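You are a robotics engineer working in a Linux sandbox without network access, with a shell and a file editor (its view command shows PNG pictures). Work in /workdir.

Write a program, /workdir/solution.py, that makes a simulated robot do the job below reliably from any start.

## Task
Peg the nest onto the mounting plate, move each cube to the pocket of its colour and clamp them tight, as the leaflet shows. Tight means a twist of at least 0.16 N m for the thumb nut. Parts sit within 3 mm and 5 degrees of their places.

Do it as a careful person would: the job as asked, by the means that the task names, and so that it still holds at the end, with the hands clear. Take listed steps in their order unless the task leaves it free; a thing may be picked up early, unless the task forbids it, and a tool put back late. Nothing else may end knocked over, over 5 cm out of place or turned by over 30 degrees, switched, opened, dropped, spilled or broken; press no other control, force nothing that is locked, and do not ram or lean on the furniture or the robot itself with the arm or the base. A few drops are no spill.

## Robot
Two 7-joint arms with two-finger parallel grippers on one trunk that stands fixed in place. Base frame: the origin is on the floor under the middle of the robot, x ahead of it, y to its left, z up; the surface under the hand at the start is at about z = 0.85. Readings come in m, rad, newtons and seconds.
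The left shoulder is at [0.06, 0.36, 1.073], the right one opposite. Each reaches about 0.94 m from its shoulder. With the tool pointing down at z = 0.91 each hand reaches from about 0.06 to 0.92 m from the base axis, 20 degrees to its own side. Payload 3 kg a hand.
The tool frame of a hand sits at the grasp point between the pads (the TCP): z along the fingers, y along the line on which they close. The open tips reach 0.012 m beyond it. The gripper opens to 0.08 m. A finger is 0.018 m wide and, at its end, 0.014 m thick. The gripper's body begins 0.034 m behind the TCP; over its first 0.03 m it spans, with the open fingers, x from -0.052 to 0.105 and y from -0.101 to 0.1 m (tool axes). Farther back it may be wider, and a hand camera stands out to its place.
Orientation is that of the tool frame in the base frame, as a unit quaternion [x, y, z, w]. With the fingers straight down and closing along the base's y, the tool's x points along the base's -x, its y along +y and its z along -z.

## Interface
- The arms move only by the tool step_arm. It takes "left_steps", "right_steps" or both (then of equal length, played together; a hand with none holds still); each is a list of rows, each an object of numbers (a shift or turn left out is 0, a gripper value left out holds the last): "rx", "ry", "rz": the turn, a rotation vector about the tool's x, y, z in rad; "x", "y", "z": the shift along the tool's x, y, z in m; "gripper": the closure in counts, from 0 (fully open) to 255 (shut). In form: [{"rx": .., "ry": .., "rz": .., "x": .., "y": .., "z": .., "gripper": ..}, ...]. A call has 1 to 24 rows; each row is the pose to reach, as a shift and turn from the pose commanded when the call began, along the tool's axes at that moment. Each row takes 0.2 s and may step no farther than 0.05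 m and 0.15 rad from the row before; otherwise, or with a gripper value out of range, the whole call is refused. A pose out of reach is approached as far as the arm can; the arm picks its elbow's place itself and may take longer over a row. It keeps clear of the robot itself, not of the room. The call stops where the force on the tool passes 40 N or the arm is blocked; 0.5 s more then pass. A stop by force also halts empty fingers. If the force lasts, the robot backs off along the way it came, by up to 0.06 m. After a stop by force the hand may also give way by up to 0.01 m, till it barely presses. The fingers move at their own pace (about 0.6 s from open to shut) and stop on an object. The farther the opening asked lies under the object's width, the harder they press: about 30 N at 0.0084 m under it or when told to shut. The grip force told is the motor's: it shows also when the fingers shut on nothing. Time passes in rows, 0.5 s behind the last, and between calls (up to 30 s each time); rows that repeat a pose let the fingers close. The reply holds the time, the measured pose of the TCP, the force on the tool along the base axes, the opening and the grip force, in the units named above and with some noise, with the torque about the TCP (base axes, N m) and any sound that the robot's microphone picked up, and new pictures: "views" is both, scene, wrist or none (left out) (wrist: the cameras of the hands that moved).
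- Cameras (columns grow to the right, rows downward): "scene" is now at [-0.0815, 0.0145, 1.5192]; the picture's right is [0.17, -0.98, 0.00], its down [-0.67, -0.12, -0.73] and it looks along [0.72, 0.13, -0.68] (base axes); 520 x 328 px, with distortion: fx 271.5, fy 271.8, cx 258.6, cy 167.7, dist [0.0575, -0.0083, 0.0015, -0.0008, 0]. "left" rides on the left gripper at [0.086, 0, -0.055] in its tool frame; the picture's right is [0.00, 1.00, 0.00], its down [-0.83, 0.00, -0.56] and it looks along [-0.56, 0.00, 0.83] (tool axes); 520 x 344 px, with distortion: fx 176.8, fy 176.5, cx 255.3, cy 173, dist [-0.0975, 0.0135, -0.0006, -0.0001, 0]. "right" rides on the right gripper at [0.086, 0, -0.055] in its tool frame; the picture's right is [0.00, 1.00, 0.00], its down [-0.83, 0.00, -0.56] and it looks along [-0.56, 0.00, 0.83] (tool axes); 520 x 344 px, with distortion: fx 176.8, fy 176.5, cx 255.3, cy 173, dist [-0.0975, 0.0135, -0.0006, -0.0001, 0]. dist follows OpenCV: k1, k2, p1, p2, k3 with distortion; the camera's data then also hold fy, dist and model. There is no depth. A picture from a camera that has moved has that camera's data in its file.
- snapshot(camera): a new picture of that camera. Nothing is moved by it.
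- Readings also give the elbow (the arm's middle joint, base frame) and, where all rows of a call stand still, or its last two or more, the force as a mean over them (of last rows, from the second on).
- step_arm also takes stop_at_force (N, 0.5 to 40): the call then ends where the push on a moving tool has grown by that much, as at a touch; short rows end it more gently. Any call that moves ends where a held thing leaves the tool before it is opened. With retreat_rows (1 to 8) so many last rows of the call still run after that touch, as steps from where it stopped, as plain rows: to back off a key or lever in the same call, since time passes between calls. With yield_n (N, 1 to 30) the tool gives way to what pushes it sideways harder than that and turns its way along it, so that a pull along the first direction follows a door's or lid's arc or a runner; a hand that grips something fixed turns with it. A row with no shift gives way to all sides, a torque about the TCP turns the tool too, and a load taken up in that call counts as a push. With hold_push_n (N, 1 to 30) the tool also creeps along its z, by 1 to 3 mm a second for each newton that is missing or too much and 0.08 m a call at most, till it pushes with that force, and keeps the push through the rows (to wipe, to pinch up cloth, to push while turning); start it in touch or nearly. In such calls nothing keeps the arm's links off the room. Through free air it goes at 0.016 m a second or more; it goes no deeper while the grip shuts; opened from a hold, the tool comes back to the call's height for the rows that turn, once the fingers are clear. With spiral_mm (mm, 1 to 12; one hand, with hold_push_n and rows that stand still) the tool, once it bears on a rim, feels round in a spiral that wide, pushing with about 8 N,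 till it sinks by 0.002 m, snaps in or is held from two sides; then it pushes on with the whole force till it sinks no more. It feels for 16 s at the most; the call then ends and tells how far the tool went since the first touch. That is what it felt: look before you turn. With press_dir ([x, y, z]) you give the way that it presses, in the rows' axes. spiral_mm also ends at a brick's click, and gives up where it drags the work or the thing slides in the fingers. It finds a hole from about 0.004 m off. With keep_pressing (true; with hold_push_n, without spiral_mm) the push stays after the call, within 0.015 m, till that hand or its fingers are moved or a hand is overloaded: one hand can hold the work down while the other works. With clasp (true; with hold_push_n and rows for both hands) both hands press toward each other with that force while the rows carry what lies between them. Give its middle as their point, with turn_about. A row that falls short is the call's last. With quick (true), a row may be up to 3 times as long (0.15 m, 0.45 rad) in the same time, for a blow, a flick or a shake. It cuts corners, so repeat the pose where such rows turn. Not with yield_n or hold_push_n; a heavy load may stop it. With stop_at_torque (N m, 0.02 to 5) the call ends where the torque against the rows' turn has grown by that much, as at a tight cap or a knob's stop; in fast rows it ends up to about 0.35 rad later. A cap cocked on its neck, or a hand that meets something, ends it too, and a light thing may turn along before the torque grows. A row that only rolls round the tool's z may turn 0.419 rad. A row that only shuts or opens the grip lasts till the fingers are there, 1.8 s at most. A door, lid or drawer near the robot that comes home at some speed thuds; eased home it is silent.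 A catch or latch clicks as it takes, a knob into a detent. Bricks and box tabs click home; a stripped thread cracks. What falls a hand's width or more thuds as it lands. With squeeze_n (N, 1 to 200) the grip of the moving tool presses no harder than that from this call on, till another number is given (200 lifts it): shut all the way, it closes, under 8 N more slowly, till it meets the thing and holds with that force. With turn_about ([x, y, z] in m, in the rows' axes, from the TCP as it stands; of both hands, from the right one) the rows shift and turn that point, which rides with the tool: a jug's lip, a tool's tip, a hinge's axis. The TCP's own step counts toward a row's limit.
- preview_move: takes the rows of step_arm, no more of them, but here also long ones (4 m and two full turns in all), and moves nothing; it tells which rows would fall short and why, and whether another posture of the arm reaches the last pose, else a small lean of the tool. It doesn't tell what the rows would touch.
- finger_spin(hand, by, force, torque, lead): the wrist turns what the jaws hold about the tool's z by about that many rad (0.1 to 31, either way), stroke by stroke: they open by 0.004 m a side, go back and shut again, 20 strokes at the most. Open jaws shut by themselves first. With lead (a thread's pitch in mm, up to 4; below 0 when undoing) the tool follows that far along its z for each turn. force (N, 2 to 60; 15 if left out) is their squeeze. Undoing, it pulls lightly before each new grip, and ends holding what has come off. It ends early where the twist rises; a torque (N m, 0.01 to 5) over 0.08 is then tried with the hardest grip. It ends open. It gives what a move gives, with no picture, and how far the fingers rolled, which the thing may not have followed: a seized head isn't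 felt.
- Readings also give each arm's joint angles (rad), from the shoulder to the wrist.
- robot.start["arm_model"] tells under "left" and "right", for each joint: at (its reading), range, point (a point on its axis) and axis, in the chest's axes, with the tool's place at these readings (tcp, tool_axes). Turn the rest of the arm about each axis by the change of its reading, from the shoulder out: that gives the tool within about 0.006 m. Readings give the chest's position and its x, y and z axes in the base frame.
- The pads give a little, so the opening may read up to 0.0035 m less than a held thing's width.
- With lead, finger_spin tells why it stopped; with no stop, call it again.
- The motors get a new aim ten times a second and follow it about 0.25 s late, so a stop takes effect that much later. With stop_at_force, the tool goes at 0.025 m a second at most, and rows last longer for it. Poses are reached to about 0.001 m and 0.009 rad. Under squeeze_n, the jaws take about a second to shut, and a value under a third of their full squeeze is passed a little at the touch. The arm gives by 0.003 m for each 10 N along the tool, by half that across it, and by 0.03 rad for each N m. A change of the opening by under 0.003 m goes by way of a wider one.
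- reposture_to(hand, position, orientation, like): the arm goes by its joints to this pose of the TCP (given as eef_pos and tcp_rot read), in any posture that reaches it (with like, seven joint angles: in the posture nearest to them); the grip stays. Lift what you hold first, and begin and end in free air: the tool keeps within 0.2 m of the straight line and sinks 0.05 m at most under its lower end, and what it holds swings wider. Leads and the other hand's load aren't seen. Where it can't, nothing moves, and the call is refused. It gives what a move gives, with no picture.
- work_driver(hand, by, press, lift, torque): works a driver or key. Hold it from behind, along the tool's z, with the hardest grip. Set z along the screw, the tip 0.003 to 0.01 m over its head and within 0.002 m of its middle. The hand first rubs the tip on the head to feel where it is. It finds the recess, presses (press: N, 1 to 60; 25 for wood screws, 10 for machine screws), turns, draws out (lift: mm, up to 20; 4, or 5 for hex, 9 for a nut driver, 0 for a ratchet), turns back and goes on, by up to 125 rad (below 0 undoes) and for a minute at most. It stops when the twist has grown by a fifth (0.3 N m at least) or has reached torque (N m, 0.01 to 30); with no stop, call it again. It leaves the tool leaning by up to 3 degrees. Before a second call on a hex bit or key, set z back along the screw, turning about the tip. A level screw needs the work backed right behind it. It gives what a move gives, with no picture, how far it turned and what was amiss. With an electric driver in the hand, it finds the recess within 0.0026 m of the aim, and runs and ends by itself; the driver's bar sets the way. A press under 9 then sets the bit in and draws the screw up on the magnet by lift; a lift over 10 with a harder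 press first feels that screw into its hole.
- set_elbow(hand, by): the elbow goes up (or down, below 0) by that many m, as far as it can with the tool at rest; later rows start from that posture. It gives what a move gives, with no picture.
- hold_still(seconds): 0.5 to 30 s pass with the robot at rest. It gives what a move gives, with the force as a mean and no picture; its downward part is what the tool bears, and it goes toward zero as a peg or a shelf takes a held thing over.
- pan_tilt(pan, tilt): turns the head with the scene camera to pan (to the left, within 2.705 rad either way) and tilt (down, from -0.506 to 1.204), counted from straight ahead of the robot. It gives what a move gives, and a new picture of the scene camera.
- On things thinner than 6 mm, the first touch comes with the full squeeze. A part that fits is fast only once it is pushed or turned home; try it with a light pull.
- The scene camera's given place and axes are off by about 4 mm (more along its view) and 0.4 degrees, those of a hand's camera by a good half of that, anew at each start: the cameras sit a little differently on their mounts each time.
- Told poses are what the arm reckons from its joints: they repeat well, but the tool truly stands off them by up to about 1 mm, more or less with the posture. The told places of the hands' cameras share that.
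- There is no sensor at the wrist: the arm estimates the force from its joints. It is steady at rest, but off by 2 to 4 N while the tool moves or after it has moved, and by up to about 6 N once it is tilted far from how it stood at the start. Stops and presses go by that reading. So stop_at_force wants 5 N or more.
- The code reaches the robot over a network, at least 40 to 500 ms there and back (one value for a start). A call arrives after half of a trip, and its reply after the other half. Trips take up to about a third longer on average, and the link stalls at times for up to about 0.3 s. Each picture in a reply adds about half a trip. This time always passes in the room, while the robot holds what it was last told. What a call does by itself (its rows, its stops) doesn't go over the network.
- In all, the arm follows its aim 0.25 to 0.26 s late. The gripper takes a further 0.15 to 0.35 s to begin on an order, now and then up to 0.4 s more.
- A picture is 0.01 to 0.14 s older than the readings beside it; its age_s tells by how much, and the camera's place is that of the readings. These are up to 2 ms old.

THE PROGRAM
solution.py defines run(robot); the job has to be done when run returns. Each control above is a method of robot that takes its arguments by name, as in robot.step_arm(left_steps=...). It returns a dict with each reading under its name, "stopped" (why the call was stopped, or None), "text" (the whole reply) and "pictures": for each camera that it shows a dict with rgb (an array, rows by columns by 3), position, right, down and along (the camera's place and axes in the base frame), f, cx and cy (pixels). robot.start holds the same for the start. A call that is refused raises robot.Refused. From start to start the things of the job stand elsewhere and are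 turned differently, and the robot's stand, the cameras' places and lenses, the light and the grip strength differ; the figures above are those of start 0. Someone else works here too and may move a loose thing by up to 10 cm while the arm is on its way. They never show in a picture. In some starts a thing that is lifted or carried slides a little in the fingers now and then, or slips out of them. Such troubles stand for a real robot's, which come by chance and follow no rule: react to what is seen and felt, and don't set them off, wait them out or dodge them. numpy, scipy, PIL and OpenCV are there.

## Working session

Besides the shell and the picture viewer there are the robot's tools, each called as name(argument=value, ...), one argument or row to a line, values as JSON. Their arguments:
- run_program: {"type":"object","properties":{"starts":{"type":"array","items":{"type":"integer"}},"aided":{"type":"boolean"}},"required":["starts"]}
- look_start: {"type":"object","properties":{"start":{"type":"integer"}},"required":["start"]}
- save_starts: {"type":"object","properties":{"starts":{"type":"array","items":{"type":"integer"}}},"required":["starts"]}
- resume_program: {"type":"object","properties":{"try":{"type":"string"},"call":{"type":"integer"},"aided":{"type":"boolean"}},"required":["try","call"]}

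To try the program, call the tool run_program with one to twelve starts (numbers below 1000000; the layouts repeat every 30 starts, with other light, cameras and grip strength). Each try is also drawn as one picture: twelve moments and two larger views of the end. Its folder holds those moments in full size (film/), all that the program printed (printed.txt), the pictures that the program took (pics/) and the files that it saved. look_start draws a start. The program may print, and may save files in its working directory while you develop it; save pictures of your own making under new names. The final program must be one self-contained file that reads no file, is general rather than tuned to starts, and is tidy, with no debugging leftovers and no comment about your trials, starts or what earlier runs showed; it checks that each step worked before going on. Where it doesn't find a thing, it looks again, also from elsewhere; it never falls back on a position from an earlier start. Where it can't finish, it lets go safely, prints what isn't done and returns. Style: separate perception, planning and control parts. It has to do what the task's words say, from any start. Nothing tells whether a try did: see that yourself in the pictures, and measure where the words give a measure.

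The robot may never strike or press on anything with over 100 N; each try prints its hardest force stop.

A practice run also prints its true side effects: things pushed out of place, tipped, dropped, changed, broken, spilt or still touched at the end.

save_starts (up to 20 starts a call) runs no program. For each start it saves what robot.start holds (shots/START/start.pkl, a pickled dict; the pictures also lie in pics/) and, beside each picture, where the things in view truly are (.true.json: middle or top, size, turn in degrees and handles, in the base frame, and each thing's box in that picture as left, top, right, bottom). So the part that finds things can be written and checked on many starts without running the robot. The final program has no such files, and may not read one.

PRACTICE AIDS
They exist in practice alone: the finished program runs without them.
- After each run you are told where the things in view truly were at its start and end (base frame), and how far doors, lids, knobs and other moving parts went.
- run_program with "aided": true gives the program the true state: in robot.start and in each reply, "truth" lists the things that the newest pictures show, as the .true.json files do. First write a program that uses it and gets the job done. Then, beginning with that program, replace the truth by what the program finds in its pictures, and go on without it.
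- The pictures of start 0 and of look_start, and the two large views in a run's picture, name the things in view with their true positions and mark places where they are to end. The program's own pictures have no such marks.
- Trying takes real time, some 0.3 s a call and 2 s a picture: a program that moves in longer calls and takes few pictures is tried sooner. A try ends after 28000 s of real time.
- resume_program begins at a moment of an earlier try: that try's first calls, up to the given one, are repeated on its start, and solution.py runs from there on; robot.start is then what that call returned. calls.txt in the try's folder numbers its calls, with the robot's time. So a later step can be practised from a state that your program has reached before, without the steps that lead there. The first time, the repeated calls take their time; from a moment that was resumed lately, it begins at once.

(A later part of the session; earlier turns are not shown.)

```bash
cd /workdir; cat dev/parts/80_job.py
```

```text
# --------------------------------------------------------------------------
# The job
# --------------------------------------------------------------------------

TRIES = 20
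TIGHT_NM = 0.16
# The tool's places for a view of the table: ahead of the robot, and out to the arm's own side.
POSTS = ((0.45, 0.48), (0.62, 0.22), (0.45, 0.1), (0.68, 0.45), (0.35, 0.3))


@dataclass
class Load:
    """A thing in a hand."""
    hand: Hand
    thing: Thing
    held: np.ndarray    # its pose in the tool's frame
    seat: Seat          # None if it is only to be moved aside
    chances: int        # how often it may still be tried at its seat with this grasp

    @property
    def pose(self):
        return self.hand.pose @ self.held

    @property
    def hold(self):
        return inverse(self.held)

    @property
    def plumb(self):
        """Whether the thing stands upright under a tool that points about straight down."""
        return self.held[2, 2] < -math.cos(MOST_FITTING_LEAN)


class Job:
    def __init__(self, robot):
        self.scene = Scene()
        self.hands = {arm: Hand(robot, arm) for arm in ARMS}
        self.load = None
        self.tight = False

    # Moving about

    def travel(self, hand, goal, gap=None):
        """Go to a pose once the other hand has made room."""
        for other in self.hands.values():
            if other is not hand and flat_distance(other.pose, other.arm.post(*POSTS[0])) > 0.05:
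                self.park(other)
        self.go(hand, goal, gap)

    def go(self, hand, goal, gap=None):
        """Go to a pose over everything that is in the way."""
        carried = placed(self.load.thing.part.hull, self.load.held) if self.load and self.load.hand is hand else []
        poses = route(hand.arm, hand.aim, goal, max(hand.gap, gap or 0), carried, self.scene.hulls(), self.scene.backdrop)
        if poses is None:
            raise Trouble("there is no free way for the %s hand" % hand.side)
        if not hand.glide(poses, None if gap is None else closure(gap)):
            raise Trouble("the %s hand did not arrive (%s)" % (hand.side, hand.reply["stopped"] or "out of reach"))

    def park(self, hand):
        self.go(hand, hand.arm.post(*POSTS[0]))

    # Looking

    def view_from(self, arm, tool, gap=FULL_GAP):
        self.travel(self.hands[arm], tool, gap)
        return self.hands[arm].look()

    def survey(self):
        """Find the plate and whatever else shows from above."""
        scene, views = self.scene, []
        for post in POSTS:
            views = [self.view_from(arm, arm.post(*post)) for arm in ARMS] + views
            if len(views) > 2 and any(scene.search(scene.plate, view) for view in views):
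                break
        else:
            raise Trouble("the mounting plate is not to be seen")
        for thing in [scene.tray] + scene.parts:
            side = 1 if thing in scene.cubes else 0
            any(scene.search(thing, view) for view in views[side::2] + views[1 - side::2])
        return True

    def calibrate(self, arm):
        """Set a hand's camera right by views of the plate; the first hand also places the plate."""
        plate, hand, views, poses = self.scene.plate, self.hands[arm], [], []
        for yaw, pitch in ((-1.2, 0), (0, 0), (0, 0.3), (1.0, 0), (2.3, 0)):
            tool = viewpoint(arm, plate.pose[:3, 3], -arm.sign * yaw, 0.19, self.scene.obstacles(), pitch)
            if tool is not None:
                view = self.view_from(arm, tool)
                if matches := find(PLATE, view, around(plate.pose, 0.12), others=self.scene.screens(plate)):
                    views.append(view)
                    poses.append(max(matches, key=lambda match: match.quality).pose)
        if len(views) < 2:
            raise Trouble("the %s camera does not make out the mounting plate" % hand.side)
        correction, seen = calibrate(views, poses)
        if not any(other.correction.any() for other in self.hands.values()):
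            plate.put(seen)
        hand.adjust(correction, plate.pose[:3, 3] - seen[:3, 3])
        return True

    def hunt(self, thing):
        """Look for a thing round where it was last, and then all over the table, till two views bear it out."""
        scene, near, doubtful = self.scene, [], []
        if thing.pose is not None:
            near = lookouts(ARMS, upright(*thing.pose[:2, 3], TABLE_Z), 0.3, scene.obstacles())[:3]
        for arm, tool in near + [(arm, arm.post(*post)) for post in POSTS for arm in ARMS]:
            view = self.view_from(arm, tool)
            if sightings := scene.sightings(thing, view):
                best = max(sightings, key=lambda s: s.quality - any(flat_distance(s.pose, d) < 0.02 for d in doubtful))
                thing.put(best.pose, best.part)
                views = (self.view_from(*look) for look in second_looks(view, best.pose, scene.obstacles()))
                if any(scene.locate(thing, sightings, [view, second]) for second in views):
                    return
                thing.known = False
                doubtful.append(best.pose)
        raise Trouble("the %s is not to be seen" % thing.part.name)

    def approach(self, thing, grasp):
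        """Look at a thing from the side and then from over its grasp, and measure it."""
        scene, planned, views = self.scene, thing.pose, []
        hover = backed_off(planned @ grasp.hold, VIEW_CENTRE)
        aside = [tool for _, tool in lookouts([grasp.arm], planned, 0.2, scene.obstacles())
                 if 0.8 < abs(wrap(yaw_of(tool @ TOOL_DOWN) - yaw_of(hover @ TOOL_DOWN))) < 2.2]
        for tool in aside[:1] + [hover]:
            view = self.view_from(grasp.arm, tool, grasp.opening)
            views.append(view)
            scene.follow_up(view)
            if flat_distance(thing.pose, planned) > 0.02:
                raise Trouble("the %s is not where it was" % thing.part.name)
        if not (scene.measure(thing, views) or scene.measure(thing, views[-1:])):
            thing.known = False
            raise Trouble("the %s is not where it was" % thing.part.name)

    def check_load(self):
        """See how the thing lies in the fingers now."""
        load, hand = self.load, self.load.hand
        view = hand.look()
        match = fit_from(SLIDES, load.thing.part, load.pose, [view], IN_HAND, GOOD_FIT, reach=6.0,
                         axes=hand.pose[:3, :3], lit=False)
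        if match.quality < CONFIRMED:
            raise Trouble("the %s does not lie in the fingers as it should" % load.thing.part.name)
        load.held = inverse(hand.pose) @ match.pose
        return view

    # Choosing

    def plan(self, thing, seat, arms=ARMS, without=None):
        """A grasp that brings a thing to its seat or nearer to it; without a seat, out of the way."""
        obstacles = self.scene.obstacles(thing, without)
        fits = seat and thing.part is seat.part
        grasp = plan_fitting(arms, thing.part, thing.pose, seat.pose, seat.hover, obstacles) if fits else None
        return grasp or plan_relay(arms, thing.part, thing.pose, self.spots(thing, seat, obstacles), obstacles)

    def spots(self, thing, seat, obstacles):
        plate = self.scene.plate.pose
        return free_spots(thing.part, thing.pose, plate, seat.pose if seat else plate, obstacles)

    def choose(self, seat):
        """The thing to take next, its grasp and its seat: one for this seat, or else one that is in its way."""
        loose, strays = [thing for thing in self.scene.loose if thing.known], self.scene.strays()
        for stray in strays:
            if not seat.wants(stray) and (grasp := self.plan(stray, None)):
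                return stray, grasp, None
        things = list(filter(seat.wants, strays)) or list(filter(seat.wants, loose))
        options = [(thing, grasp, seat) for thing in things if (grasp := self.plan(thing, seat))]
        if options:
            return min(options, key=lambda option: option[1].cost)
        for thing, other in itertools.product(things, loose):
            if (other is not thing and flat_distance(thing.pose, other.pose) < 0.25
                    and self.plan(thing, seat, without=other) and (grasp := self.plan(other, None))):
                return other, grasp, None
        for thing in things:
            thing.known = False
        raise Trouble("there is no way to take the %s" % seat.part.name)

    # Handling

    def reach_for(self, thing, grasp):
        """Bring the open fingers down round a thing that was just measured."""
        hand, tool = self.hands[grasp.arm], thing.pose @ grasp.hold
        self.travel(hand, backed_off(tool, VIEW_CENTRE), grasp.opening)
        if hand.glide_to(backed_off(tool, 0.045)) and hand.feel(tool, settle=SETTLE_ROWS):
            return
        if np.linalg.norm((hand.pose - tool)[:3, 3]) > 0.004:
            hand.glide_to(backed_off(tool, VIEW_CENTRE))
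            raise Trouble("the fingers met something beside the %s" % thing.part.name)
        hand.glide_to(raised(hand.aim, 0.002))

    def pick(self, thing, grasp, seat):
        hand, grip = self.hands[grasp.arm], GRIPS[thing.part]
        self.reach_for(thing, grasp)
        hand.shut()
        square = hand.gap < grip.width + 0.0015
        if not (hand.holds(grip.width) and (square or grip.most_skew)):
            hand.open(grasp.opening)
            hand.glide_to(backed_off(hand.aim, VIEW_CENTRE))
            raise Trouble("the fingers did not close on the %s as they should" % thing.part.name)
        held = inverse(hand.pose) @ thing.pose @ grasp.hold @ grasp.held
        self.load = Load(hand, thing, held, seat, 2 if seat and square else 0)
        thing.known = False

    def let_go(self, gap):
        load, self.load = self.load, None
        load.thing.put(levelled(load.pose))
        load.hand.open(gap)
        load.hand.glide_to(raised(load.hand.aim, VIEW_CENTRE))

    def deliver(self):
        """Fit the thing in the hand if its grasp allows that, else set it down for a better one."""
        load, seat = self.load, self.load.seat
        load.chances -= 1
        if load.chances >= 0 and load.plumb and load.thing.part is UPTURNED_NUT:
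            self.hand_over()
        elif load.chances >= 0 and (goal := self.landing(alike(seat.part, seat.pose))) is not None:
            self.insert(goal)
        else:
            self.set_down()

    def landing(self, goals):
        load, seat = self.load, self.load.seat
        if load.plumb and load.thing.part is seat.part:
            return best_landing(load.hand.arm, seat.part, load.hold, goals, seat.hover, self.scene.obstacles())
        return None

    def hand_over(self):
        """Turn the upturned nut over by passing it to the other hand, face to face."""
        load, grip = self.load, GRIPS[NUT]
        giver, taker = sorted(self.hands.values(), key=lambda hand: hand is not load.hand)
        ways = {hand: hand.arm.meeting(hand is giver) for hand in (giver, taker)}
        self.go(giver, ways[giver][0])
        self.go(taker, ways[taker][0], grip.openings[0])
        try:
            if not all(hand.tip_to(pose) for hand, pose in ((taker, ways[taker][1]), (giver, ways[giver][2]))):
                raise Trouble("the hands did not come to face each other")
            self.check_load()
            nut = load.pose @ UPTURNED
            tool = frame(transform(nut, UP * grip.heights[0]), ways[taker][2][:3, :3])
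            taker.tip_to(backed_off(tool, 0.04))
            if not taker.follow(straight(taker.aim, tool, 0.004), SETTLE_ROWS, stop_at_force=TOUCH_N):
                raise Trouble("the hands met before the nut was between the fingers")
            taker.shut()
            if not taker.holds(grip.width):
                raise Trouble("the other hand missed the nut")
            giver.open(grip.openings[0])
            load.thing.part = NUT
            self.load = Load(taker, load.thing, inverse(upright(z=grip.heights[0]) @ TOOL_DOWN), load.seat, 2)
        finally:
            for hand in sorted(ways, key=lambda hand: hand is self.load.hand):
                if hand is not self.load.hand:
                    hand.open(grip.openings[0])
                hand.tip_to(ways[hand][1], 0.015)
                hand.tip_to(ways[hand][0])

    def set_down(self):
        load, hand, part = self.load, self.load.hand, self.load.thing.part
        obstacles = self.scene.obstacles()
        spots = self.spots(load.thing, load.seat, obstacles)
        goal = resting_place(hand.arm, part, load.pose, load.hold, spots, obstacles)
        if goal is None:
            raise Trouble("there is no room to set the %s down" % part.name)
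        self.travel(hand, raised(goal, 0.03) @ load.hold)
        with contextlib.suppress(Trouble):
            self.check_load()
        if hand.feel(raised(goal, 0.008) @ load.hold):
            hand.feel(raised(goal, -0.006) @ load.hold, 0.0015)
        self.require_load()
        self.let_go(GRIPS[part].openings[0])

    def lower_load(self):
        """Put the thing in the hand down on whatever lies right under it."""
        load = self.load
        load.hand.feel(raised(load.hand.aim, TABLE_Z - load.pose[2, 3]))
        self.let_go(GRIPS[load.thing.part].openings[0])

    def insert(self, goal):
        load, hand, seat = self.load, self.load.hand, self.load.seat
        place = inverse(seat.pose) @ goal
        self.travel(hand, raised(goal, seat.hover) @ load.hold)
        view = self.check_load()
        self.scene.line_up(seat.base, view, placed(seat.part.solids, load.pose))
        goal = self.landing([seat.pose @ place])
        if goal is None:
            raise Trouble("the %s has shifted in the fingers" % seat.part.name)
        tool = goal @ load.hold
        if hand.glide_to(raised(tool, seat.depth + 0.005), 0.012):
            hand.feel(raised(tool, -0.003), 0.0015)
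        self.require_load()
        if hand.pose[2, 3] - tool[2, 3] > 0.004:
            hand.feel_for_hole()
            self.require_load()
        if hand.pose[2, 3] - tool[2, 3] > 0.004:
            hand.glide_to(raised(hand.aim, tool[2, 3] + seat.hover - hand.aim[2, 3]), 0.01)
            raise Trouble("the %s does not go in" % seat.part.name)
        self.let_go(GRIPS[seat.part].width + 0.006)
        match = fit(seat.part, goal, [hand.look()], SEATED_POSE, others=self.scene.screens(load.thing))
        load.thing.pose, load.thing.known = match.pose, match.quality >= CONFIRMED

    def require_load(self):
        if not self.load.hand.holds(GRIPS[self.load.thing.part].width):
            raise Trouble("the %s has slipped out of the fingers" % self.load.thing.part.name)

    def recover(self):
        """After trouble: note a thing that has left the fingers, and rise clear of it."""
        if self.load:
            hand, thing = self.load.hand, self.load.thing
            hand.wait()
            if not hand.holds(GRIPS[thing.part].width):
                thing.pose, self.load = self.load.pose, None
                hand.glide_to(raised(hand.aim, 0.06))

    def keep_trying(self, step, *arguments):
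        """Repeat a step till it tells that it is done."""
        for _ in range(TRIES):
            try:
                if step(*arguments):
                    return
            except Trouble as trouble:
                print("Trying again:", trouble)
                self.recover()
        raise Trouble("too many tries")

    # The steps

    def fetch(self, seat):
        """Bring a seat's part one move nearer to it; whether it is there."""
        scene = self.scene
        if self.load is None:
            for thing in scene.loose:
                if not thing.known and seat.wants(thing):
                    self.hunt(thing)
            thing, grasp, goal = self.choose(seat)
            self.approach(thing, grasp)
            if scene.fill(seat):
                return True
            grasp = self.plan(thing, goal, [grasp.arm])
            if grasp is None:
                return False
            self.pick(thing, grasp, goal)
        self.deliver()
        return scene.fill(seat)

    def tighten(self):
        """Spin the nut down and try its twist; whether it is tight on the clamp."""
        scene, nut, seat = self.scene, self.scene.nut, self.scene.seats[-1]
        if not scene.fill(seat):
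            self.keep_trying(self.fetch, seat)
        options = [grasp for arm in ARMS for grasp in grasps(arm, NUT, levelled(nut.pose), scene.obstacles(nut))]
        if not options:
            raise Trouble("there is no way to get at the thumb nut")
        grasp = min(options, key=lambda grasp: grasp.cost)
        hand = self.hands[grasp.arm]
        self.approach(nut, grasp)
        if not scene.fill(seat):
            raise Trouble("the thumb nut is not on the stud")
        self.reach_for(nut, grasp)
        start = hand.aim
        any(hand.spin() for _ in range(4))
        hand.glide_to(frame(hand.aim[:3, 3], start[:3, :3]) @ upright(yaw=-1.0))
        twist = hand.wring()
        hand.open(grasp.opening)
        hand.glide_to(raised(hand.aim, VIEW_CENTRE))
        home = scene.clamp.pose[2, 3] + HUB_HEIGHT
        nut.put(raised(nut.pose, home - nut.pose[2, 3]))
        self.approach(nut, grasp)
        play = nut.pose[2, 3] - home
        print("The thumb nut bears a twist of %.2f N m and stands %.1f mm over the clamp." % (twist, 1000 * play))
        self.tight = twist > TIGHT_NM and play < 0.003
        return self.tight

    def finish(self):
        """Leave the hands empty and clear, and tell what is not done."""
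        for release in (self.set_down, self.lower_load):
            with contextlib.suppress(Trouble):
                if self.load:
                    release()
        for hand in self.hands.values():
            with contextlib.suppress(Trouble):
                self.park(hand)
        undone = ["the %s is not in place" % seat.part.name for seat in self.scene.seats if seat.thing is None]
        undone += [] if self.tight else ["the thumb nut is not tight"]
        print("Not done: %s." % "; ".join(undone) if undone else "The fixture is built and clamped tight.")

    def run(self):
        try:
            self.keep_trying(self.survey)
            for arm in reversed(ARMS):
                self.keep_trying(self.calibrate, arm)
            for seat in self.scene.seats:
                self.keep_trying(self.fetch, seat)
            self.keep_trying(self.tighten)
        except Trouble as trouble:
            print("Giving up:", trouble)
        finally:
            self.finish()


def run(robot):
    Job(robot).run()
```

run_program(
  starts=[129,133,154,161,166,172,177,183],
  aided=true,
)

```text
start 129: the program ran to its end; ended at 1573 s after 488 calls; force stops 0; side effects: none; picture: runs/033_start129/film.png
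truly, at the start (base frame, m): cube nest middle [0.725, 0.166, 0.906], turned 18.0 degrees; blue cube middle [0.641, -0.275, 0.875], turned 154.0 degrees; white cube middle [0.756, -0.352, 0.875], turned -132.0 degrees; red cube middle [0.789, -0.174, 0.875], turned 100.0 degrees; blue cube middle [0.547, -0.346, 0.875], turned -109.0 degrees; cross clamp middle [0.675, 0.365, 0.864], turned -48.0 degrees; thumb nut middle [0.541, 0.223, 0.858], turned -58.0 degrees; nest kit tray middle [0.66, 0.31, 0.857], turned -90.0 degrees; cube fixture leaflet middle [0.92, 0.09, 0.983], turned -90.0 degrees
truly, at the end (base frame, m): cube nest middle [0.615, -0.001, 0.907], turned -90.0 degrees; blue cube middle [0.651, 0.034, 0.896], turned -180.0 degrees; white cube middle [0.581, -0.036, 0.896], turned -90.0 degrees; red cube middle [0.651, -0.036, 0.896], turned -180.0 degrees; blue cube middle [0.58, 0.033, 0.896], turned -90.0 degrees; cross clamp middle [0.615, -0.001, 0.931], turned -45.0 degrees; thumb nut middle [0.646, -0.087, 0.873], turned 114.0 degrees; nest kit tray middle [0.66, 0.31, 0.857], turned -90.0 degrees
truly, parts that move: feeder power switch turns from -12 (shut) to 12 (open) degrees: -12 at the start, -12 to -12 on the way, -12 at the end; hopper lid turns from 0 (shut) to 110 (open) degrees: -0 at the start, -0 to -0 on the way, -0 at the end
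Giving up: too many tries
Not done: the thumb nut is not in place; the thumb nut is not tight.

start 133: the program ran to its end; ended at 658 s after 229 calls; force stops 0; side effects: none; picture: runs/033_start133/film.png
truly, at the start (base frame, m): cube nest middle [0.715, 0.225, 0.906], turned -8.0 degrees; blue cube middle [0.776, 0.005, 0.875], turned 2.0 degrees; white cube middle [0.584, -0.132, 0.875], turned 155.0 degrees; red cube middle [0.764, -0.256, 0.875], turned -153.0 degrees; blue cube middle [0.672, -0.405, 0.875], turned -24.0 degrees; cross clamp middle [0.675, 0.415, 0.864], turned -48.0 degrees; thumb nut middle [0.606, 0.556, 0.858], turned -21.0 degrees; nest kit tray middle [0.66, 0.36, 0.857], turned -90.0 degrees
truly, at the end (base frame, m): cube nest middle [0.614, 0.049, 0.907], turned -90.0 degrees; blue cube middle [0.58, 0.085, 0.896], turned 0.0 degrees; white cube middle [0.579, 0.015, 0.896], turned -180.0 degrees; red cube middle [0.65, 0.015, 0.896], turned -90.0 degrees; blue cube middle [0.65, 0.085, 0.896], turned 0.0 degrees; cross clamp middle [0.614, 0.05, 0.931], turned -45.0 degrees; thumb nut middle [0.614, 0.049, 0.957], turned -20.0 degrees; nest kit tray middle [0.66, 0.36, 0.857], turned -90.0 degrees
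truly, parts that move: feeder power switch turns from -12 (shut) to 12 (open) degrees: -12 at the start, -12 to -12 on the way, -12 at the end; hopper lid turns from 0 (shut) to 110 (open) degrees: -0 at the start, -0 to -0 on the way, -0 at the end
Giving up: too many tries
Not done: the thumb nut is not tight.

start 154: the program ran to its end; ended at 965 s after 322 calls; force stops 1, the hardest at 40 N; side effects: none; picture: runs/033_start154/film.png
truly, at the start (base frame, m): cube nest middle [0.621, 0.237, 0.906], turned 7.0 degrees; blue cube middle [0.73, -0.288, 0.875], turned 16.0 degrees; white cube middle [0.817, -0.197, 0.875], turned -59.0 degrees; red cube middle [0.535, -0.277, 0.875], turned 7.0 degrees; blue cube middle [0.814, -0.38, 0.875], turned -63.0 degrees; cross clamp middle [0.675, 0.415, 0.864], turned -48.0 degrees; thumb nut middle [0.804, 0.386, 0.858], turned 74.0 degrees; nest kit tray middle [0.66, 0.359, 0.857], turned -90.0 degrees; cube fixture leaflet middle [0.92, 0.14, 0.983], turned -90.0 degrees
truly, at the end (base frame, m): cube nest middle [0.614, 0.049, 0.907], turned -90.0 degrees; blue cube middle [0.579, 0.084, 0.896], turned 90.0 degrees; white cube middle [0.58, 0.014, 0.896], turned 0.0 degrees; red cube middle [0.65, 0.014, 0.896], turned 0.0 degrees; blue cube middle [0.65, 0.084, 0.896], turned 0.0 degrees; cross clamp middle [0.615, 0.049, 0.931], turned -45.0 degrees; thumb nut middle [0.614, 0.049, 0.949], turned 154.0 degrees; cube fixture leaflet middle [0.92, 0.14, 0.983], turned -90.0 degrees; nest kit tray middle [0.66, 0.359, 0.857], turned -90.0 degrees
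truly, parts that move: feeder power switch turns from -12 (shut) to 12 (open) degrees: -12 at the start, -12 to -12 on the way, -12 at the end
Giving up: too many tries
Not done: the thumb nut is not tight.

start 161: the program ran to its end; ended at 985 s after 303 calls; force stops 0; side effects: none; picture: runs/033_start161/film.png
truly, at the start (base frame, m): cube nest middle [0.71, 0.123, 0.905], turned -90.0 degrees; blue cube middle [0.927, -0.378, 0.875], turned 165.0 degrees; white cube middle [0.665, -0.347, 0.875], turned 30.0 degrees; red cube middle [0.806, -0.233, 0.875], turned 108.0 degrees; blue cube middle [0.629, -0.557, 0.875], turned -25.0 degrees; cross clamp middle [0.734, 0.288, 0.864], turned -42.0 degrees; thumb nut middle [0.559, 0.238, 0.858], turned 174.0 degrees; nest kit tray middle [0.71, 0.21, 0.857], turned -90.0 degrees
truly, at the end (base frame, m): cube nest middle [0.664, -0.101, 0.907], turned -90.0 degrees; blue cube middle [0.629, -0.067, 0.896], turned -180.0 degrees; white cube middle [0.63, -0.136, 0.896], turned 90.0 degrees; red cube middle [0.7, -0.135, 0.896], turned -180.0 degrees; blue cube middle [0.7, -0.066, 0.896], turned 0.0 degrees; cross clamp middle [0.664, -0.101, 0.931], turned -45.0 degrees; thumb nut middle [0.654, -0.017, 0.878], turned 144.0 degrees
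truly, parts that move: feeder power switch turns from -12 (shut) to 12 (open) degrees: -12 at the start, -12 to -12 on the way, -12 at the end
Giving up: too many tries
Not done: the thumb nut is not in place; the thumb nut is not tight.

start 166: the program ran to its end; ended at 768 s after 256 calls; force stops 0; side effects: none; picture: runs/033_start166/film.png
truly, at the start (base frame, m): cube nest middle [0.66, 0.173, 0.905], turned -90.0 degrees; blue cube middle [0.959, -0.326, 0.875], turned 26.0 degrees; white cube middle [0.726, -0.378, 0.875], turned -63.0 degrees; red cube middle [0.682, -0.474, 0.875], turned 57.0 degrees; blue cube middle [0.531, -0.187, 0.875], turned 39.0 degrees; cross clamp middle [0.675, 0.315, 0.864], turned -48.0 degrees; thumb nut middle [0.561, 0.435, 0.858], turned -66.0 degrees; nest kit tray middle [0.66, 0.26, 0.857], turned -90.0 degrees; feeder power switch middle [0.971, 0.308, 0.964], turned to -12.0 degrees (shut -12.0, open 12.0)
truly, at the end (base frame, m): cube nest middle [0.615, -0.052, 0.907], turned -90.0 degrees; blue cube middle [0.581, -0.016, 0.896], turned 90.0 degrees; white cube middle [0.58, -0.086, 0.896], turned 0.0 degrees; red cube middle [0.65, -0.087, 0.896], turned 89.0 degrees; blue cube middle [0.65, -0.017, 0.896], turned 89.0 degrees; cross clamp middle [0.615, -0.051, 0.931], turned -46.0 degrees; thumb nut middle [0.615, -0.052, 0.949], turned -57.0 degrees; nest kit tray middle [0.659, 0.26, 0.857], turned -90.0 degrees
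truly, parts that move: feeder power switch turns from -12 (shut) to 12 (open) degrees: -12 at the start, -12 to -12 on the way, -12 at the end; hopper lid turns from 0 (shut) to 110 (open) degrees: -0 at the start, -0 to -0 on the way, -0 at the end; emergency stop button slides from 0 (shut) to 5 (open) mm: 0 at the start, 0 to 0 on the way, 0 at the end
The thumb nut bears a twist of 0.59 N m and stands 0.9 mm over the clamp.
The fixture is built and clamped tight.

start 172: the program ran to its end; ended at 2655 s after 670 calls; force stops 0; side effects: none; picture: runs/033_start172/film.png
truly, at the start (base frame, m): cube nest middle [0.71, 0.123, 0.905], turned -90.0 degrees; blue cube middle [0.885, -0.387, 0.875], turned 117.0 degrees; white cube middle [0.771, -0.496, 0.875], turned 85.0 degrees; red cube middle [0.593, -0.452, 0.875], turned -64.0 degrees; blue cube middle [0.881, -0.295, 0.875], turned 72.0 degrees; cross clamp middle [0.731, 0.296, 0.864], turned -32.0 degrees; thumb nut middle [0.676, 0.02, 0.857], turned -17.0 degrees
truly, at the end (base frame, m): cube nest middle [0.665, -0.101, 0.907], turned -90.0 degrees; blue cube middle [0.701, -0.066, 0.896], turned 180.0 degrees; white cube middle [0.631, -0.136, 0.896], turned 180.0 degrees; red cube middle [0.7, -0.136, 0.896], turned 0.0 degrees; blue cube middle [0.629, -0.066, 0.896], turned 90.0 degrees; cross clamp middle [0.665, -0.102, 0.931], turned -45.0 degrees; thumb nut middle [0.666, -0.055, 0.892], turned -132.0 degrees
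truly, parts that move: feeder power switch turns from -12 (shut) to 12 (open) degrees: -12 at the start, -12 to -12 on the way, -12 at the end; hopper lid turns from 0 (shut) to 110 (open) degrees: -0 at the start, -0 to -0 on the way, -0 at the end
Giving up: too many tries
Not done: the thumb nut is not in place; the thumb nut is not tight.

start 177: the program ran to its end; ended at 728 s after 267 calls; force stops 0; side effects: none; picture: runs/033_start177/film.png
truly, at the start (base frame, m): cube nest middle [0.508, 0.068, 0.905], turned -140.0 degrees; blue cube middle [0.848, -0.473, 0.875], turned 26.0 degrees; white cube middle [0.934, -0.275, 0.875], turned 32.0 degrees; red cube middle [0.484, -0.245, 0.875], turned -122.0 degrees; blue cube middle [0.593, -0.269, 0.875], turned 13.0 degrees; cross clamp middle [0.675, 0.315, 0.864], turned -48.0 degrees; thumb nut middle [0.524, 0.333, 0.857], turned 105.0 degrees; nest kit tray middle [0.66, 0.26, 0.857], turned -90.0 degrees; cube fixture leaflet middle [0.92, 0.04, 0.983], turned -90.0 degrees; feeder power switch middle [0.971, 0.308, 0.964], turned to -12.0 degrees (shut -12.0, open 12.0)
truly, at the end (base frame, m): cube nest middle [0.615, -0.052, 0.907], turned -90.0 degrees; blue cube middle [0.58, -0.016, 0.896], turned 90.0 degrees; white cube middle [0.58, -0.086, 0.896], turned 89.0 degrees; red cube middle [0.65, -0.087, 0.896], turned -91.0 degrees; blue cube middle [0.65, -0.016, 0.896], turned 90.0 degrees; cross clamp middle [0.615, -0.051, 0.931], turned -46.0 degrees; thumb nut middle [0.615, -0.052, 0.949], turned 44.0 degrees; nest kit tray middle [0.66, 0.26, 0.857], turned -90.0 degrees
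truly, parts that move: feeder power switch turns from -12 (shut) to 12 (open) degrees: -12 at the start, -12 to -12 on the way, -12 at the end; emergency stop button slides from 0 (shut) to 5 (open) mm: 0 at the start, 0 to 0 on the way, 0 at the end
The thumb nut bears a twist of 0.47 N m and stands 0.0 mm over the clamp.
The fixture is built and clamped tight.

start 183: the program ran to its end; ended at 692 s after 239 calls; force stops 0; side effects: none; picture: runs/033_start183/film.png
truly, at the start (base frame, m): cube nest middle [0.55, 0.183, 0.901], turned 3.0 degrees; blue cube middle [0.726, -0.393, 0.875], turned 177.0 degrees; white cube middle [0.951, -0.354, 0.875], turned -16.0 degrees; red cube middle [0.739, -0.236, 0.875], turned -106.0 degrees; blue cube middle [0.542, -0.395, 0.875], turned -72.0 degrees; cross clamp middle [0.725, 0.315, 0.864], turned -48.0 degrees; thumb nut middle [0.581, 0.341, 0.858], turned 80.0 degrees; nest kit tray middle [0.71, 0.26, 0.857], turned -90.0 degrees
truly, at the end (base frame, m): cube nest middle [0.665, -0.052, 0.907], turned -90.0 degrees; blue cube middle [0.631, -0.016, 0.896], turned 180.0 degrees; white cube middle [0.629, -0.086, 0.896], turned 0.0 degrees; red cube middle [0.699, -0.086, 0.896], turned -91.0 degrees; blue cube middle [0.7, -0.016, 0.896], turned -1.0 degrees; cross clamp middle [0.665, -0.051, 0.931], turned -46.0 degrees; thumb nut middle [0.665, -0.052, 0.949], turned -4.0 degrees
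truly, parts that move: feeder power switch turns from -12 (shut) to 12 (open) degrees: -12 at the start, -12 to -12 on the way, -12 at the end
The thumb nut bears a twist of 0.39 N m and stands 0.6 mm over the clamp.
The fixture is built and clamped tight.
```

```bash
cd /workdir; cat dev/lg.py; cat dev/trace.py; for s in 129 133 154 161 172; do echo == $s; sort runs/033_start$s/printed.txt | uniq -c | sort -rn | head -8; done
```

```text
import sys,re
# usage: lg.py rundir from to : compact log between call numbers
f,a,b=sys.argv[1],int(sys.argv[2]),int(sys.argv[3])
n=0;run=[];out=[]
def flush():
    global run
    if len(run)>3:
        best=max(run,key=lambda l:float(re.search(r' q (\S+)/',l).group(1)))
        out.append(run[0]); out.append(f'   ...{len(run)} fits, best:'+best[6:])
    else: out.extend(run)
    run=[]
cur=''
for l in open(f'runs/{f}/log.txt'):
    l=l.rstrip()
    m=re.match(r'#(\d+) (\S+) (.*)',l)
    if m: n=int(m.group(1))
    if not a<=n<=b: continue
    if l.startswith('   fit'):
        l=re.sub(r'\s+',' ',l); l='   '+l.strip().replace('truetilt','tt')
        if run and run[-1].split('(')[0]!=l.split('(')[0]: flush()
        run.append(l); continue
    flush()
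    if m:
        s=m.group(3); r=re.search(r'(\d+) rows',s); g=re.search(r' g(\d+)',s)
        out.append(f"#{n} {m.group(2)[:4]} {'L' if 'left' in s else 'R'}"+(f" {r.group(1)}r" if r else '')+(f" g{g.group(1)}" if g else '')+(' feel' if 'stop_at' in s else '')+(' spiral' if 'spiral' in s else '')+(' REFUSED'+s.split('REFUSED')[1] if 'REFUSED' in s else ''))
    elif l.startswith('      t'):
        l=re.sub(r'\s+',' ',l); l=re.sub(r' T \[\S+ \S+ (\S+)\]',r' Tz \1',l).replace(',','')
        l=re.sub(r'stops so far: \d+ the hardest at \d+ N( \|)?','',l).replace('the force on the tool changed by as much as was asked','TOUCH')
        out[-1]+=l[:170]
    elif l.startswith('         off'): pass
    else: out.append(l[:200])
flush()
print('\n'.join(out))


# ---- development tracing ----
import pickle as _pk, time as _time, traceback as _tb
np.set_printoptions(precision=4, suppress=True, linewidth=200)
_log = open('log.txt', 'w', buffering=1)
def L(*a): print(*a, file=_log)
def _p(T): return '(%.4f %.4f %.4f y%.1f t%.1f)' % (*T[:3, 3], math.degrees(yaw_of(T)), math.degrees(tilt_of(T)))
_N = [0]; _truth = [[]]
_NAMES = {'cube nest': NEST, 'cross clamp': CLAMP, 'thumb nut': NUT, 'blue cube': CUBES['blue'], 'red cube': CUBES['red'], 'white cube': CUBES['white'], 'nest kit tray': TRAY}
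class _Robot:
    def __init__(s, r): s._r = r; s.start = r.start; s.Refused = r.Refused; s.last = r.start
    def __getattr__(s, name):
        def call(**k):
            _N[0] += 1
            short = {a: (b if not a.endswith('_steps') else '%d rows, last %s' % (len(b), {c: round(v, 4) for c, v in b[-1].items() if abs(v) > 5e-5}) + (' g%s' % b[0]['gripper'] if 'gripper' in b[0] else '')) for a, b in k.items()}
            try: r = getattr(s._r, name)(**k)
            except s.Refused as e:
                L('#%d' % _N[0], name, short, 'REFUSED', e); raise
            side = k.get('hand') or k.get('camera') or ('left' if 'left_steps' in k else 'right')
            L('#%d' % _N[0], name, short)
            if name == 'snapshot':
                _truth[0] = r.get('truth') or []
                _pk.dump(dict(pic=r['pictures'][side], truth=_truth[0], last={a: b for a, b in s.last.items() if a != 'pictures'}), open('%03d.pkl' % _N[0], 'wb'))
            elif name == 'preview_move': L('     ', r['text'])
            else:
                s.last = r
                extra = [l for l in r['text'].split('\n') if not l.startswith(('left', 'right', 'chest', 'head', 'time_s', 'truth')) and l.strip()]
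                L('      t%.1f' % r['time_s'], np.array(r[side + '_eef_pos']), 'F', r[side + '_force'], 'T', r[side + '_torque'], 'gap', r[side + '_finger_gap'], r[side + '_grasp_force'], ' | '.join(extra)[:600])
            return r
        return call
def _vs_truth(m):
    ts = [t for t in _truth[0] if _NAMES.get(t['name']) is kind(m.part)]
    if not ts: return ''
    mid = {NEST: 0.0425, CLAMP: 0.01, NUT: 0.008, UPTURNED_NUT: 0.008, TRAY: 0.007}.get(m.part, 0.025)
    c = transform(m.pose, [0, 0, mid] if m.part is not NUT_ON_RIM else [-0.0026, 0, 0.0135]); t = min(ts, key=lambda t: np.linalg.norm(c - t['centre']))
    return 'err %s dyaw %.1f truetilt %s' % (((c - t['centre']) * 1000).round(1), math.degrees(wrap(yaw_of(m.pose) - math.radians(t['yaw'] + 90), m.part.period)), t['tilt'])
_fit, _fit_from, _find, _quiet = fit, fit_from, find, [0]
def _show(m, guess, views, freedom, tag=''):
    if not _quiet[0]: L('   fit', m.part.name + {UPTURNED_NUT: '/UP', NUT_ON_RIM: '/RIM'}.get(m.part, ''), _p(m.pose), 'd', ((m.pose - guess)[:3, 3] * 1000).round(1), 'q %.2f/%.2f n%d' % (m.support, m.colour, m.count), {id(IN_HAND): 'inhand', id(IN_PLACE): 'inplace', id(SEATED_POSE): 'seated', id(ANY_POSE): 'any', id(NUT_POSE): 'any'}.get(id(freedom), ''), tag, 'v%d' % len(views), _vs_truth(m))
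def fit(part, guess, views, freedom, *a, **k):
    m = _fit(part, guess, views, freedom, *a, **k); _show(m, guess, views, freedom); return m
def fit_from(starts, part, guess, views, freedom, *a, **k):
    _quiet[0] += 1; m = _fit_from(starts, part, guess, views, freedom, *a, **k); _quiet[0] -= 1
    _show(m, guess, views, freedom, 'multi'); return m
def find(part, view, *a, **k):
    _quiet[0] += 1; ms = _find(part, view, *a, **k); _quiet[0] -= 1
    for m in ms: _show(m, m.pose, [view], None, 'found')
    if not ms: L('   nofind', part.name)
    return ms
_pick = Job.pick
def _pk2(self, thing, grasp, seat):
    L('PICK', thing.part.name + {UPTURNED_NUT: '/UP', NUT_ON_RIM: '/RIM'}.get(thing.part, ''), _p(thing.pose), grasp.arm.side, 'lean %.2f settle %s open %.3f cost %.1f' % (tilt_of(grasp.hold @ TOOL_DOWN), turn_vector((grasp.hold @ grasp.held)[:3, :3]).round(2), grasp.opening, grasp.cost), grasp.hold[:3, 3]); return _pick(self, thing, grasp, seat)
Job.pick = _pk2
_lg = Job.let_go
def _lg2(self, gap):
    l = self.load
    L('LETGO', l.thing.part.name, _p(l.pose), 'vs seat', ((l.pose - l.seat.pose)[:3, 3] * 1000).round(1) if l.seat else None); return _lg(self, gap)
Job.let_go = _lg2
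_cal = calibrate
def calibrate(views, poses):
    r = _cal(views, poses); L('   calib', len(views), r[0], _p(r[1])); return r
_follow = Hand.follow
def _f(self, *a, **k):
    r = _follow(self, *a, **k); d = self.pose[:3, 3] - self.aim[:3, 3]
    L('         off', (d * 1000).round(1), np.degrees(turn_vector(self.pose[:3, :3] @ self.aim[:3, :3].T)).round(2)); return r
Hand.follow = _f
_print = print
def print(*a, **k):
    if 'file' in k or not a[0].startswith('Trying'): _print(*a, **k)
    if 'file' not in k: _print('PRINT #%d' % _N[0], *a, file=_log)
_run = run
def run(robot):
    try: _run(_Robot(robot))
    except Exception:
        L(_tb.format_exc()); _print(_tb.format_exc()[-600:])
_fit_nut = fit_nut
def fit_nut(stance, guess, views, **k):
    _quiet[0] += 1; m = _fit_nut(stance, guess, views, **k); _quiet[0] -= 1
    _show(m, guess, views, NUT_POSE, 'nutfit'); return m
== 129
      1 Not done: the thumb nut is not in place; the thumb nut is not tight.
      1 Giving up: too many tries
== 133
      1 Not done: the thumb nut is not tight.
      1 Giving up: too many tries
== 154
      1 Not done: the thumb nut is not tight.
      1 Giving up: too many tries
== 161
      1 Not done: the thumb nut is not in place; the thumb nut is not tight.
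      1 Giving up: too many tries
== 172
      1 Not done: the thumb nut is not in place; the thumb nut is not tight.
      1 Giving up: too many tries
```

```bash
cd /workdir; for s in 129 133 154 161 172; do echo == $s; grep -E "^(PRINT|DROP|PICK thumb|LETGO thumb)" runs/033_start$s/log.txt | cut -c1-170 | awk '{k=$0; sub(/#[0-9]+/,"",k); if(k==p){c++}else{if(c)print "   x"c; print; c=0}; p=k} END{if(c)print "   x"c}' | head -40; done
```

```text
== 129
PICK thumb nut (0.5422 0.2229 0.8494 y-0.2 t0.0) left lean 0.00 settle [0. 0. 0.] open 0.056 cost 1.3 [0.    0.    0.016]
DROP nut row 8 [0.5915 0.0747 0.9843]
PRINT #137 Trying again: injected drop of the nut
PRINT #145 Trying again: there is no way to take the thumb nut
PICK thumb nut/UP (0.5865 0.1343 0.8572 y-0.1 t44.7) left lean 0.78 settle [-0.77  0.11  0.  ] open 0.036 cost 14.4 [0.0006 0.0042 0.0125]
PRINT #176 Trying again: the thumb nut has slipped out of the fingers
PICK thumb nut (0.7152 -0.2846 0.8499 y-0.3 t0.0) right lean 0.00 settle [0. 0. 0.] open 0.056 cost 1.2 [0.    0.    0.016]
DROP nut row 9 [ 0.6521 -0.1043  0.9817]
PRINT #202 Trying again: injected drop of the nut
PRINT #234 Trying again: the thumb nut is not where it was
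   x14
PRINT #486 Giving up: too many tries
PRINT #488 Not done: the thumb nut is not in place; the thumb nut is not tight.
== 133
PICK thumb nut (0.6079 0.5565 0.8494 y2.3 t0.0) left lean 0.00 settle [0. 0. 0.] open 0.056 cost 1.2 [0.    0.    0.016]
DROP nut row 6 [0.6097 0.4442 0.9449]
PRINT #155 Trying again: injected drop of the nut
PICK thumb nut (0.6132 0.4207 0.8536 y-0.4 t0.0) left lean 0.00 settle [0. 0. 0.] open 0.044 cost 2.4 [0.    0.    0.019]
DROP nut row 8 [0.6147 0.25   0.9712]
PRINT #172 Trying again: injected drop of the nut
PICK thumb nut (0.6148 0.2499 0.8532 y-0.2 t0.0) left lean 0.00 settle [0. 0. 0.] open 0.044 cost 2.5 [0.    0.    0.019]
DROP nut row 3 [0.6149 0.2249 0.9428]
PRINT #189 Trying again: injected drop of the nut
PICK thumb nut (0.6135 0.2119 0.8535 y0.1 t0.0) left lean 1.00 settle [0. 0. 0.] open 0.036 cost 19.6 [0.     0.     0.0215]
LETGO thumb nut (0.4958 0.2292 0.8511 y-1.5 t0.3) vs seat [-120.3  178.4  -98.7]
PICK thumb nut (0.4961 0.2273 0.8487 y-1.6 t0.0) left lean 0.00 settle [0. 0. 0.] open 0.056 cost 1.0 [0.    0.    0.016]
LETGO thumb nut (0.6153 0.0497 0.9486 y0.3 t0.2) vs seat [-1.  -1.4 -1.1]
PRINT #227 Trying again: there is no way to get at the thumb nut
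   x19
PRINT #227 Giving up: too many tries
PRINT #229 Not done: the thumb nut is not tight.
== 154
PICK thumb nut (0.8045 0.3859 0.8495 y-0.1 t0.0) left lean 0.00 settle [0. 0. 0.] open 0.056 cost 2.0 [0.    0.    0.016]
DROP nut row 11 [0.6826 0.17   0.9825]
PRINT #138 Trying again: injected drop of the nut
PICK thumb nut (0.6795 0.1699 0.8495 y-0.2 t16.4) left lean 0.29 settle [0.01 0.29 0.  ] open 0.044 cost 11.4 [ 0.0017 -0.0001  0.0158]
PRINT #154 Trying again: the fingers did not close on the thumb nut as they should
PICK thumb nut (0.6801 0.1698 0.8497 y-0.1 t16.8) left lean 0.29 settle [0.02 0.29 0.  ] open 0.056 cost 11.5 [ 0.0017 -0.0001  0.0157]
PRINT #164 Trying again: the fingers did not close on the thumb nut as they should
PICK thumb nut (0.6820 0.1692 0.8499 y0.0 t20.7) left lean 0.36 settle [0.04 0.36 0.  ] open 0.056 cost 11.5 [ 0.0021 -0.0003  0.0156]
PRINT #174 Trying again: the fingers did not close on the thumb nut as they should
PICK thumb nut (0.6826 0.1698 0.8508 y-0.3 t21.7) left lean 0.38 settle [ 0.02  0.38 -0.  ] open 0.056 cost 11.4 [ 0.0022 -0.0001  0.0156]
PRINT #184 Trying again: the fingers did not close on the thumb nut as they should
PICK thumb nut (0.6826 0.1697 0.8509 y-0.6 t21.0) left lean 0.37 settle [0.03 0.37 0.  ] open 0.056 cost 11.4 [ 0.0021 -0.0002  0.0156]
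PRINT #194 Trying again: the fingers did not close on the thumb nut as they should
PICK thumb nut (0.6825 0.1702 0.8511 y-0.9 t21.7) left lean 0.38 settle [ 0.01  0.38 -0.  ] open 0.056 cost 11.4 [ 0.0022 -0.0001  0.0156]
DROP nut row 3 [0.668  0.1504 0.951 ]
PRINT #205 Trying again: injected drop of the nut
PICK thumb nut (0.7543 0.1415 0.8485 y-0.0 t0.0) left lean 0.00 settle [0. 0. 0.] open 0.056 cost 1.4 [0.    0.    0.016]
DROP nut row 6 [0.6744 0.0893 0.9802]
PRINT #222 Trying again: injected drop of the nut
PICK thumb nut/RIM (0.8009 0.1089 0.8494 y-0.7 t0.0) left lean 0.25 settle [ 0.05  0.7  -0.14] open 0.056 cost 17.1 [0.    0.    0.017]
PRINT #238 Trying again: the left hand did not arrive (stopped in row 3 (left hand): the force on the tool passed its limit at 40 N (the readings are from after the stop)
LETGO thumb nut (0.7349 -0.1314 0.8556 y19.3 t0.3) vs seat [ 120.3 -181.8  -94.2]
PICK thumb nut (0.7302 -0.1325 0.8499 y-1.5 t26.1) right lean 0.00 settle [0. 0. 0.] open 0.056 cost 2.1 [0.    0.    0.019]
LETGO thumb nut (0.6144 0.0492 0.9492 y67.4 t0.1) vs seat [ 0.3 -0.2 -0.6]
PRINT #320 Trying again: the left hand did not arrive (out of reach)
PRINT #320 Trying again: there is no way to get at the thumb nut
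   x18
PRINT #320 Giving up: too many tries
PRINT #322 Not done: the thumb nut is not tight.
== 161
PICK thumb nut (0.5587 0.2399 0.8495 y-0.1 t0.0) left lean 0.00 settle [0. 0. 0.] open 0.056 cost 1.6 [0.    0.    0.016]
DROP nut row 5 [0.583  0.162  0.9458]
PRINT #152 Trying again: injected drop of the nut
PICK thumb nut (0.5867 0.1475 0.8495 y0.0 t0.0) left lean 0.00 settle [0. 0. 0.] open 0.056 cost 1.7 [0.    0.    0.016]
DROP nut row 9 [ 0.6412 -0.0239  0.9875]
PRINT #169 Trying again: injected drop of the nut
PRINT #179 Trying again: there is no way to take the thumb nut
   x1
PRINT #199 Trying again: the thumb nut is not where it was
PRINT #199 Trying again: there is no way to take the thumb nut
   x13
PRINT #301 Giving up: too many tries
PRINT #303 Not done: the thumb nut is not in place; the thumb nut is not tight.
== 172
PICK thumb nut (0.6779 0.0175 0.8486 y-0.0 t16.4) left lean 0.29 settle [0.07 0.28 0.  ] open 0.056 cost 11.5 [ 0.0016 -0.0004  0.0158]
DROP nut row 6 [ 0.6672 -0.0773  0.9958]
PRINT #166 Trying again: injected drop of the nut
PRINT #183 Trying again: there is no way to take the thumb nut
   x18
PRINT #668 Giving up: too many tries
PRINT #670 Not done: the thumb nut is not in place; the thumb nut is not tight.
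```

```bash
cd /workdir; python3 dev/lg.py 033_start154 228 245; echo ......; python3 dev/lg.py 033_start154 308 322
```

```text
#228 snap L
   fit thumb nut/RIM (0.8005 0.1113 0.8500 y-1.5 t0.8) d [-2.5 3.2 0.1] q 0.83/1.00 n180 any nutfit v2 err [0.1 2.3 0.6] dyaw 0.5 tt 90
   fit thumb nut/RIM (0.8005 0.1112 0.8500 y-1.6 t0.8) d [ 0. -0.1 0. ] q 0.81/1.00 n76 inplace v1 err [0.1 2.2 0.6] dyaw 0.4 tt 90
#229 step L 11r g77 t593.5 [0.7756 0.1638 1.0111] F [-1.6 0.7 2.2] Tz 0.17 gap 0.0556 0.0
#230 snap L
   fit thumb nut/RIM (0.8009 0.1083 0.8490 y-1.5 t0.3) d [ 0.5 -3. -1. ] q 0.77/1.00 n98 v1 err [ 0.4 -0.7 -0.5] dyaw 0.5 tt 90
#231 step L 12r g77 t597.0 [0.7838 0.1132 0.9367] F [-1.0 1.1 3.4] Tz 0.05 gap 0.0556 0.0
#232 snap L
   fit thumb nut/RIM (0.8011 0.1089 0.8493 y-1.5 t0.2) d [0.1 0.6 0.2] q 0.91/1.00 n182 v1 err [ 0.5 -0.1 -0.2] dyaw 0.5 tt 90
   fit thumb nut/RIM (0.8009 0.1089 0.8494 y-0.7 t0.1) d [-0.2 0. 0.2] q 0.86/1.00 n281 any nutfit v2 err [ 0.3 -0. -0.1] dyaw 1.3 tt 90
   fit thumb nut/RIM (0.8009 0.1089 0.8494 y-0.7 t0.1) d [ 0. -0. 0.] q 0.91/1.00 n183 inplace v1 err [ 0.3 -0. -0.1] dyaw 1.3 tt 90
PICK thumb nut/RIM (0.8009 0.1089 0.8494 y-0.7 t0.0) left lean 0.25 settle [ 0.05  0.7  -0.14] open 0.056 cost 17.1 [0.    0.    0.017]
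#233 step L 4r g77 t604.2 [0.7842 0.1108 0.9356] F [-1.8 1.5 2.4] Tz -0.09 gap 0.0556 0.1
#234 step L 5r t605.9 [0.7898 0.1093 0.91 ] F [-1.7 0.7 1.9] Tz 0.04 gap 0.0556 0.1
#235 step L 13r feel t609.3 [0.8017 0.1072 0.8665] F [-2.7 1.7 2.8] Tz 0.15 gap 0.0556 0.0
#236 step L 1r g255 t611.2 [0.8017 0.1072 0.8666] F [-2.4 2.0 3.1] Tz 0.14 gap 0.027 28.5
#237 step L 21r t616.7 [ 0.6147 -0.1325 0.9178] F [-0.3 0.0 0.3] Tz 0.11 gap 0.027 28.9
#238 step L 4r t617.9 [ 0.6137 -0.1313 0.8981] F [-0.1 -0.3 0.6] Tz 0.14 gap 0.027 28.9  stopped in row 3 (left hand): the force on the tool passed its limit at 40 N (the readings are 
PRINT #238 Trying again: the left hand did not arrive (stopped in row 3 (left hand): the force on the tool passed its limit at 40 N (the readings are from after the stop); the commanded pose is now th
#239 step L 4r t619.5 [ 0.6138 -0.1313 0.8982] F [0.0 -0.9 1.0] Tz 0.1 gap 0.027 28.6 
#240 step L 16r t623.6 [ 0.7354 -0.1326 0.8981] F [1.6 1.5 2.1] Tz -0.02 gap 0.027 28.8 
#241 snap L
   fit thumb nut/RIM (0.7306 -0.1332 0.8755 y19.0 t12.1) d [-3.8 -2.3 -5.4] q 0.50/1.00 n179 inhand multi v1 err [-9.4 -2. -4.8] dyaw 2.5 tt 51
#242 step L 5r feel t627.4 [ 0.7437 -0.1289 0.878 ] F [-1.9 -0.8 1.9] Tz 0.11 gap 0.027 29.1 
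#243 step L 10r feel t629.2 [ 0.744 -0.1291 0.8767] F [0.4 -1.0 2.5] Tz 0.25 gap 0.027 28.6  stopped in row 5 (left hand): TOUCH; the commanded pose now lies on the row's line as far along a
LETGO thumb nut (0.7349 -0.1314 0.8556 y19.3 t0.3) vs seat [ 120.3 -181.8  -94.2]
#244 step L 3r g77 t631.0 [ 0.7438 -0.1291 0.8771] F [0.7 1.2 4.1] Tz 0.14 gap 0.0559 0.1 
#245 step L 7r t633.1 [ 0.7437 -0.1294 0.9486] F [-2.0 0.8 0.2] Tz -0.04 gap 0.0559 0.0 
......
#308 step L 1r t918.9 [0.6152 0.055 0.9678] F [-1.2 0.7 2.6] Tz 0.25 gap 0.0259 28.7 
#309 step L 1r t919.9 [0.6152 0.055 0.9678] F [-1.0 0.6 2.3] Tz 0.26 gap 0.0259 29.0 
#310 step L 1r t920.9 [0.6152 0.055 0.9678] F [-1.3 0.6 2.8] Tz 0.29 gap 0.0259 28.9 
#311 step L 1r t921.9 [0.6152 0.055 0.9678] F [-1.0 0.4 2.4] Tz 0.23 gap 0.0259 28.3 
#312 step L 1r t922.8 [0.6152 0.055 0.9678] F [-1.2 0.5 2.3] Tz 0.23 gap 0.0259 28.5 
#313 step L 1r t923.8 [0.6152 0.055 0.9678] F [-1.4 0.2 2.5] Tz 0.25 gap 0.0259 28.0 
#314 step L 1r t924.8 [0.6152 0.055 0.9678] F [-1.2 0.3 2.2] Tz 0.26 gap 0.0259 29.2 
#315 step L 1r t925.7 [0.6152 0.055 0.9678] F [-1.1 -0.1 2.2] Tz 0.2 gap 0.0259 28.7 
#316 step L 1r t926.7 [0.6152 0.055 0.9678] F [-1.4 -0.1 2.7] Tz 0.19 gap 0.0259 28.8 
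#317 step L 1r t927.7 [0.6152 0.055 0.9678] F [-1.5 -0.3 2.6] Tz 0.16 gap 0.0259 29.0 
#318 step L 3r g77 t929.5 [0.6152 0.055 0.9678] F [-0.6 1.3 2.1] Tz 0.16 gap 0.0559 0.1 
#319 step L 7r t931.0 [0.6154 0.057 1.0297] F [-1.3 2.2 0.2] Tz 0.08 gap 0.0559 0.1 
#320 step L 18r g77 t932.0 [0.6154 0.0571 1.0295] F [-1.7 1.9 0.7] Tz 0.07 gap 0.0559 0.0 
PRINT #320 Trying again: the left hand did not arrive (out of reach)
PRINT #320 Trying again: there is no way to get at the thumb nut
PRINT #320 Trying again: there is no way to get at the thumb nut
PRINT #320 Trying again: there is no way to get at the thumb nut
PRINT #320 Trying again: there is no way to get at the thumb nut
PRINT #320 Trying again: there is no way to get at the thumb nut
PRINT #320 Trying again: there is no way to get at the thumb nut
PRINT #320 Trying again: there is no way to get at the thumb nut
PRINT #320 Trying again: there is no way to get at the thumb nut
PRINT #320 Trying again: there is no way to get at the thumb nut
PRINT #320 Trying again: there is no way to get at the thumb nut
PRINT #320 Trying again: there is no way to get at the thumb nut
PRINT #320 Trying again: there is no way to get at the thumb nut
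PRINT #320 Trying again: there is no way to get at the thumb nut
PRINT #320 Trying again: there is no way to get at the thumb nut
PRINT #320 Trying again: there is no way to get at the thumb nut
PRINT #320 Trying again: there is no way to get at the thumb nut
PRINT #320 Trying again: there is no way to get at the thumb nut
PRINT #320 Trying again: there is no way to get at the thumb nut
PRINT #320 Trying again: there is no way to get at the thumb nut
PRINT #320 Giving up: too many tries
#321 step L 19r t963.0 [0.6152 0.0591 1.0293] F [-2.1 0.3 1.6] Tz 0.25 gap 0.0559 0.0 
#322 step R 4r t964.6 [ 0.4498 -0.4802 1.1499] F [0.9 0.6 0.0] Tz -0.23 gap 0.0327 0.1 
PRINT #322 Not done: the thumb nut is not tight.
```

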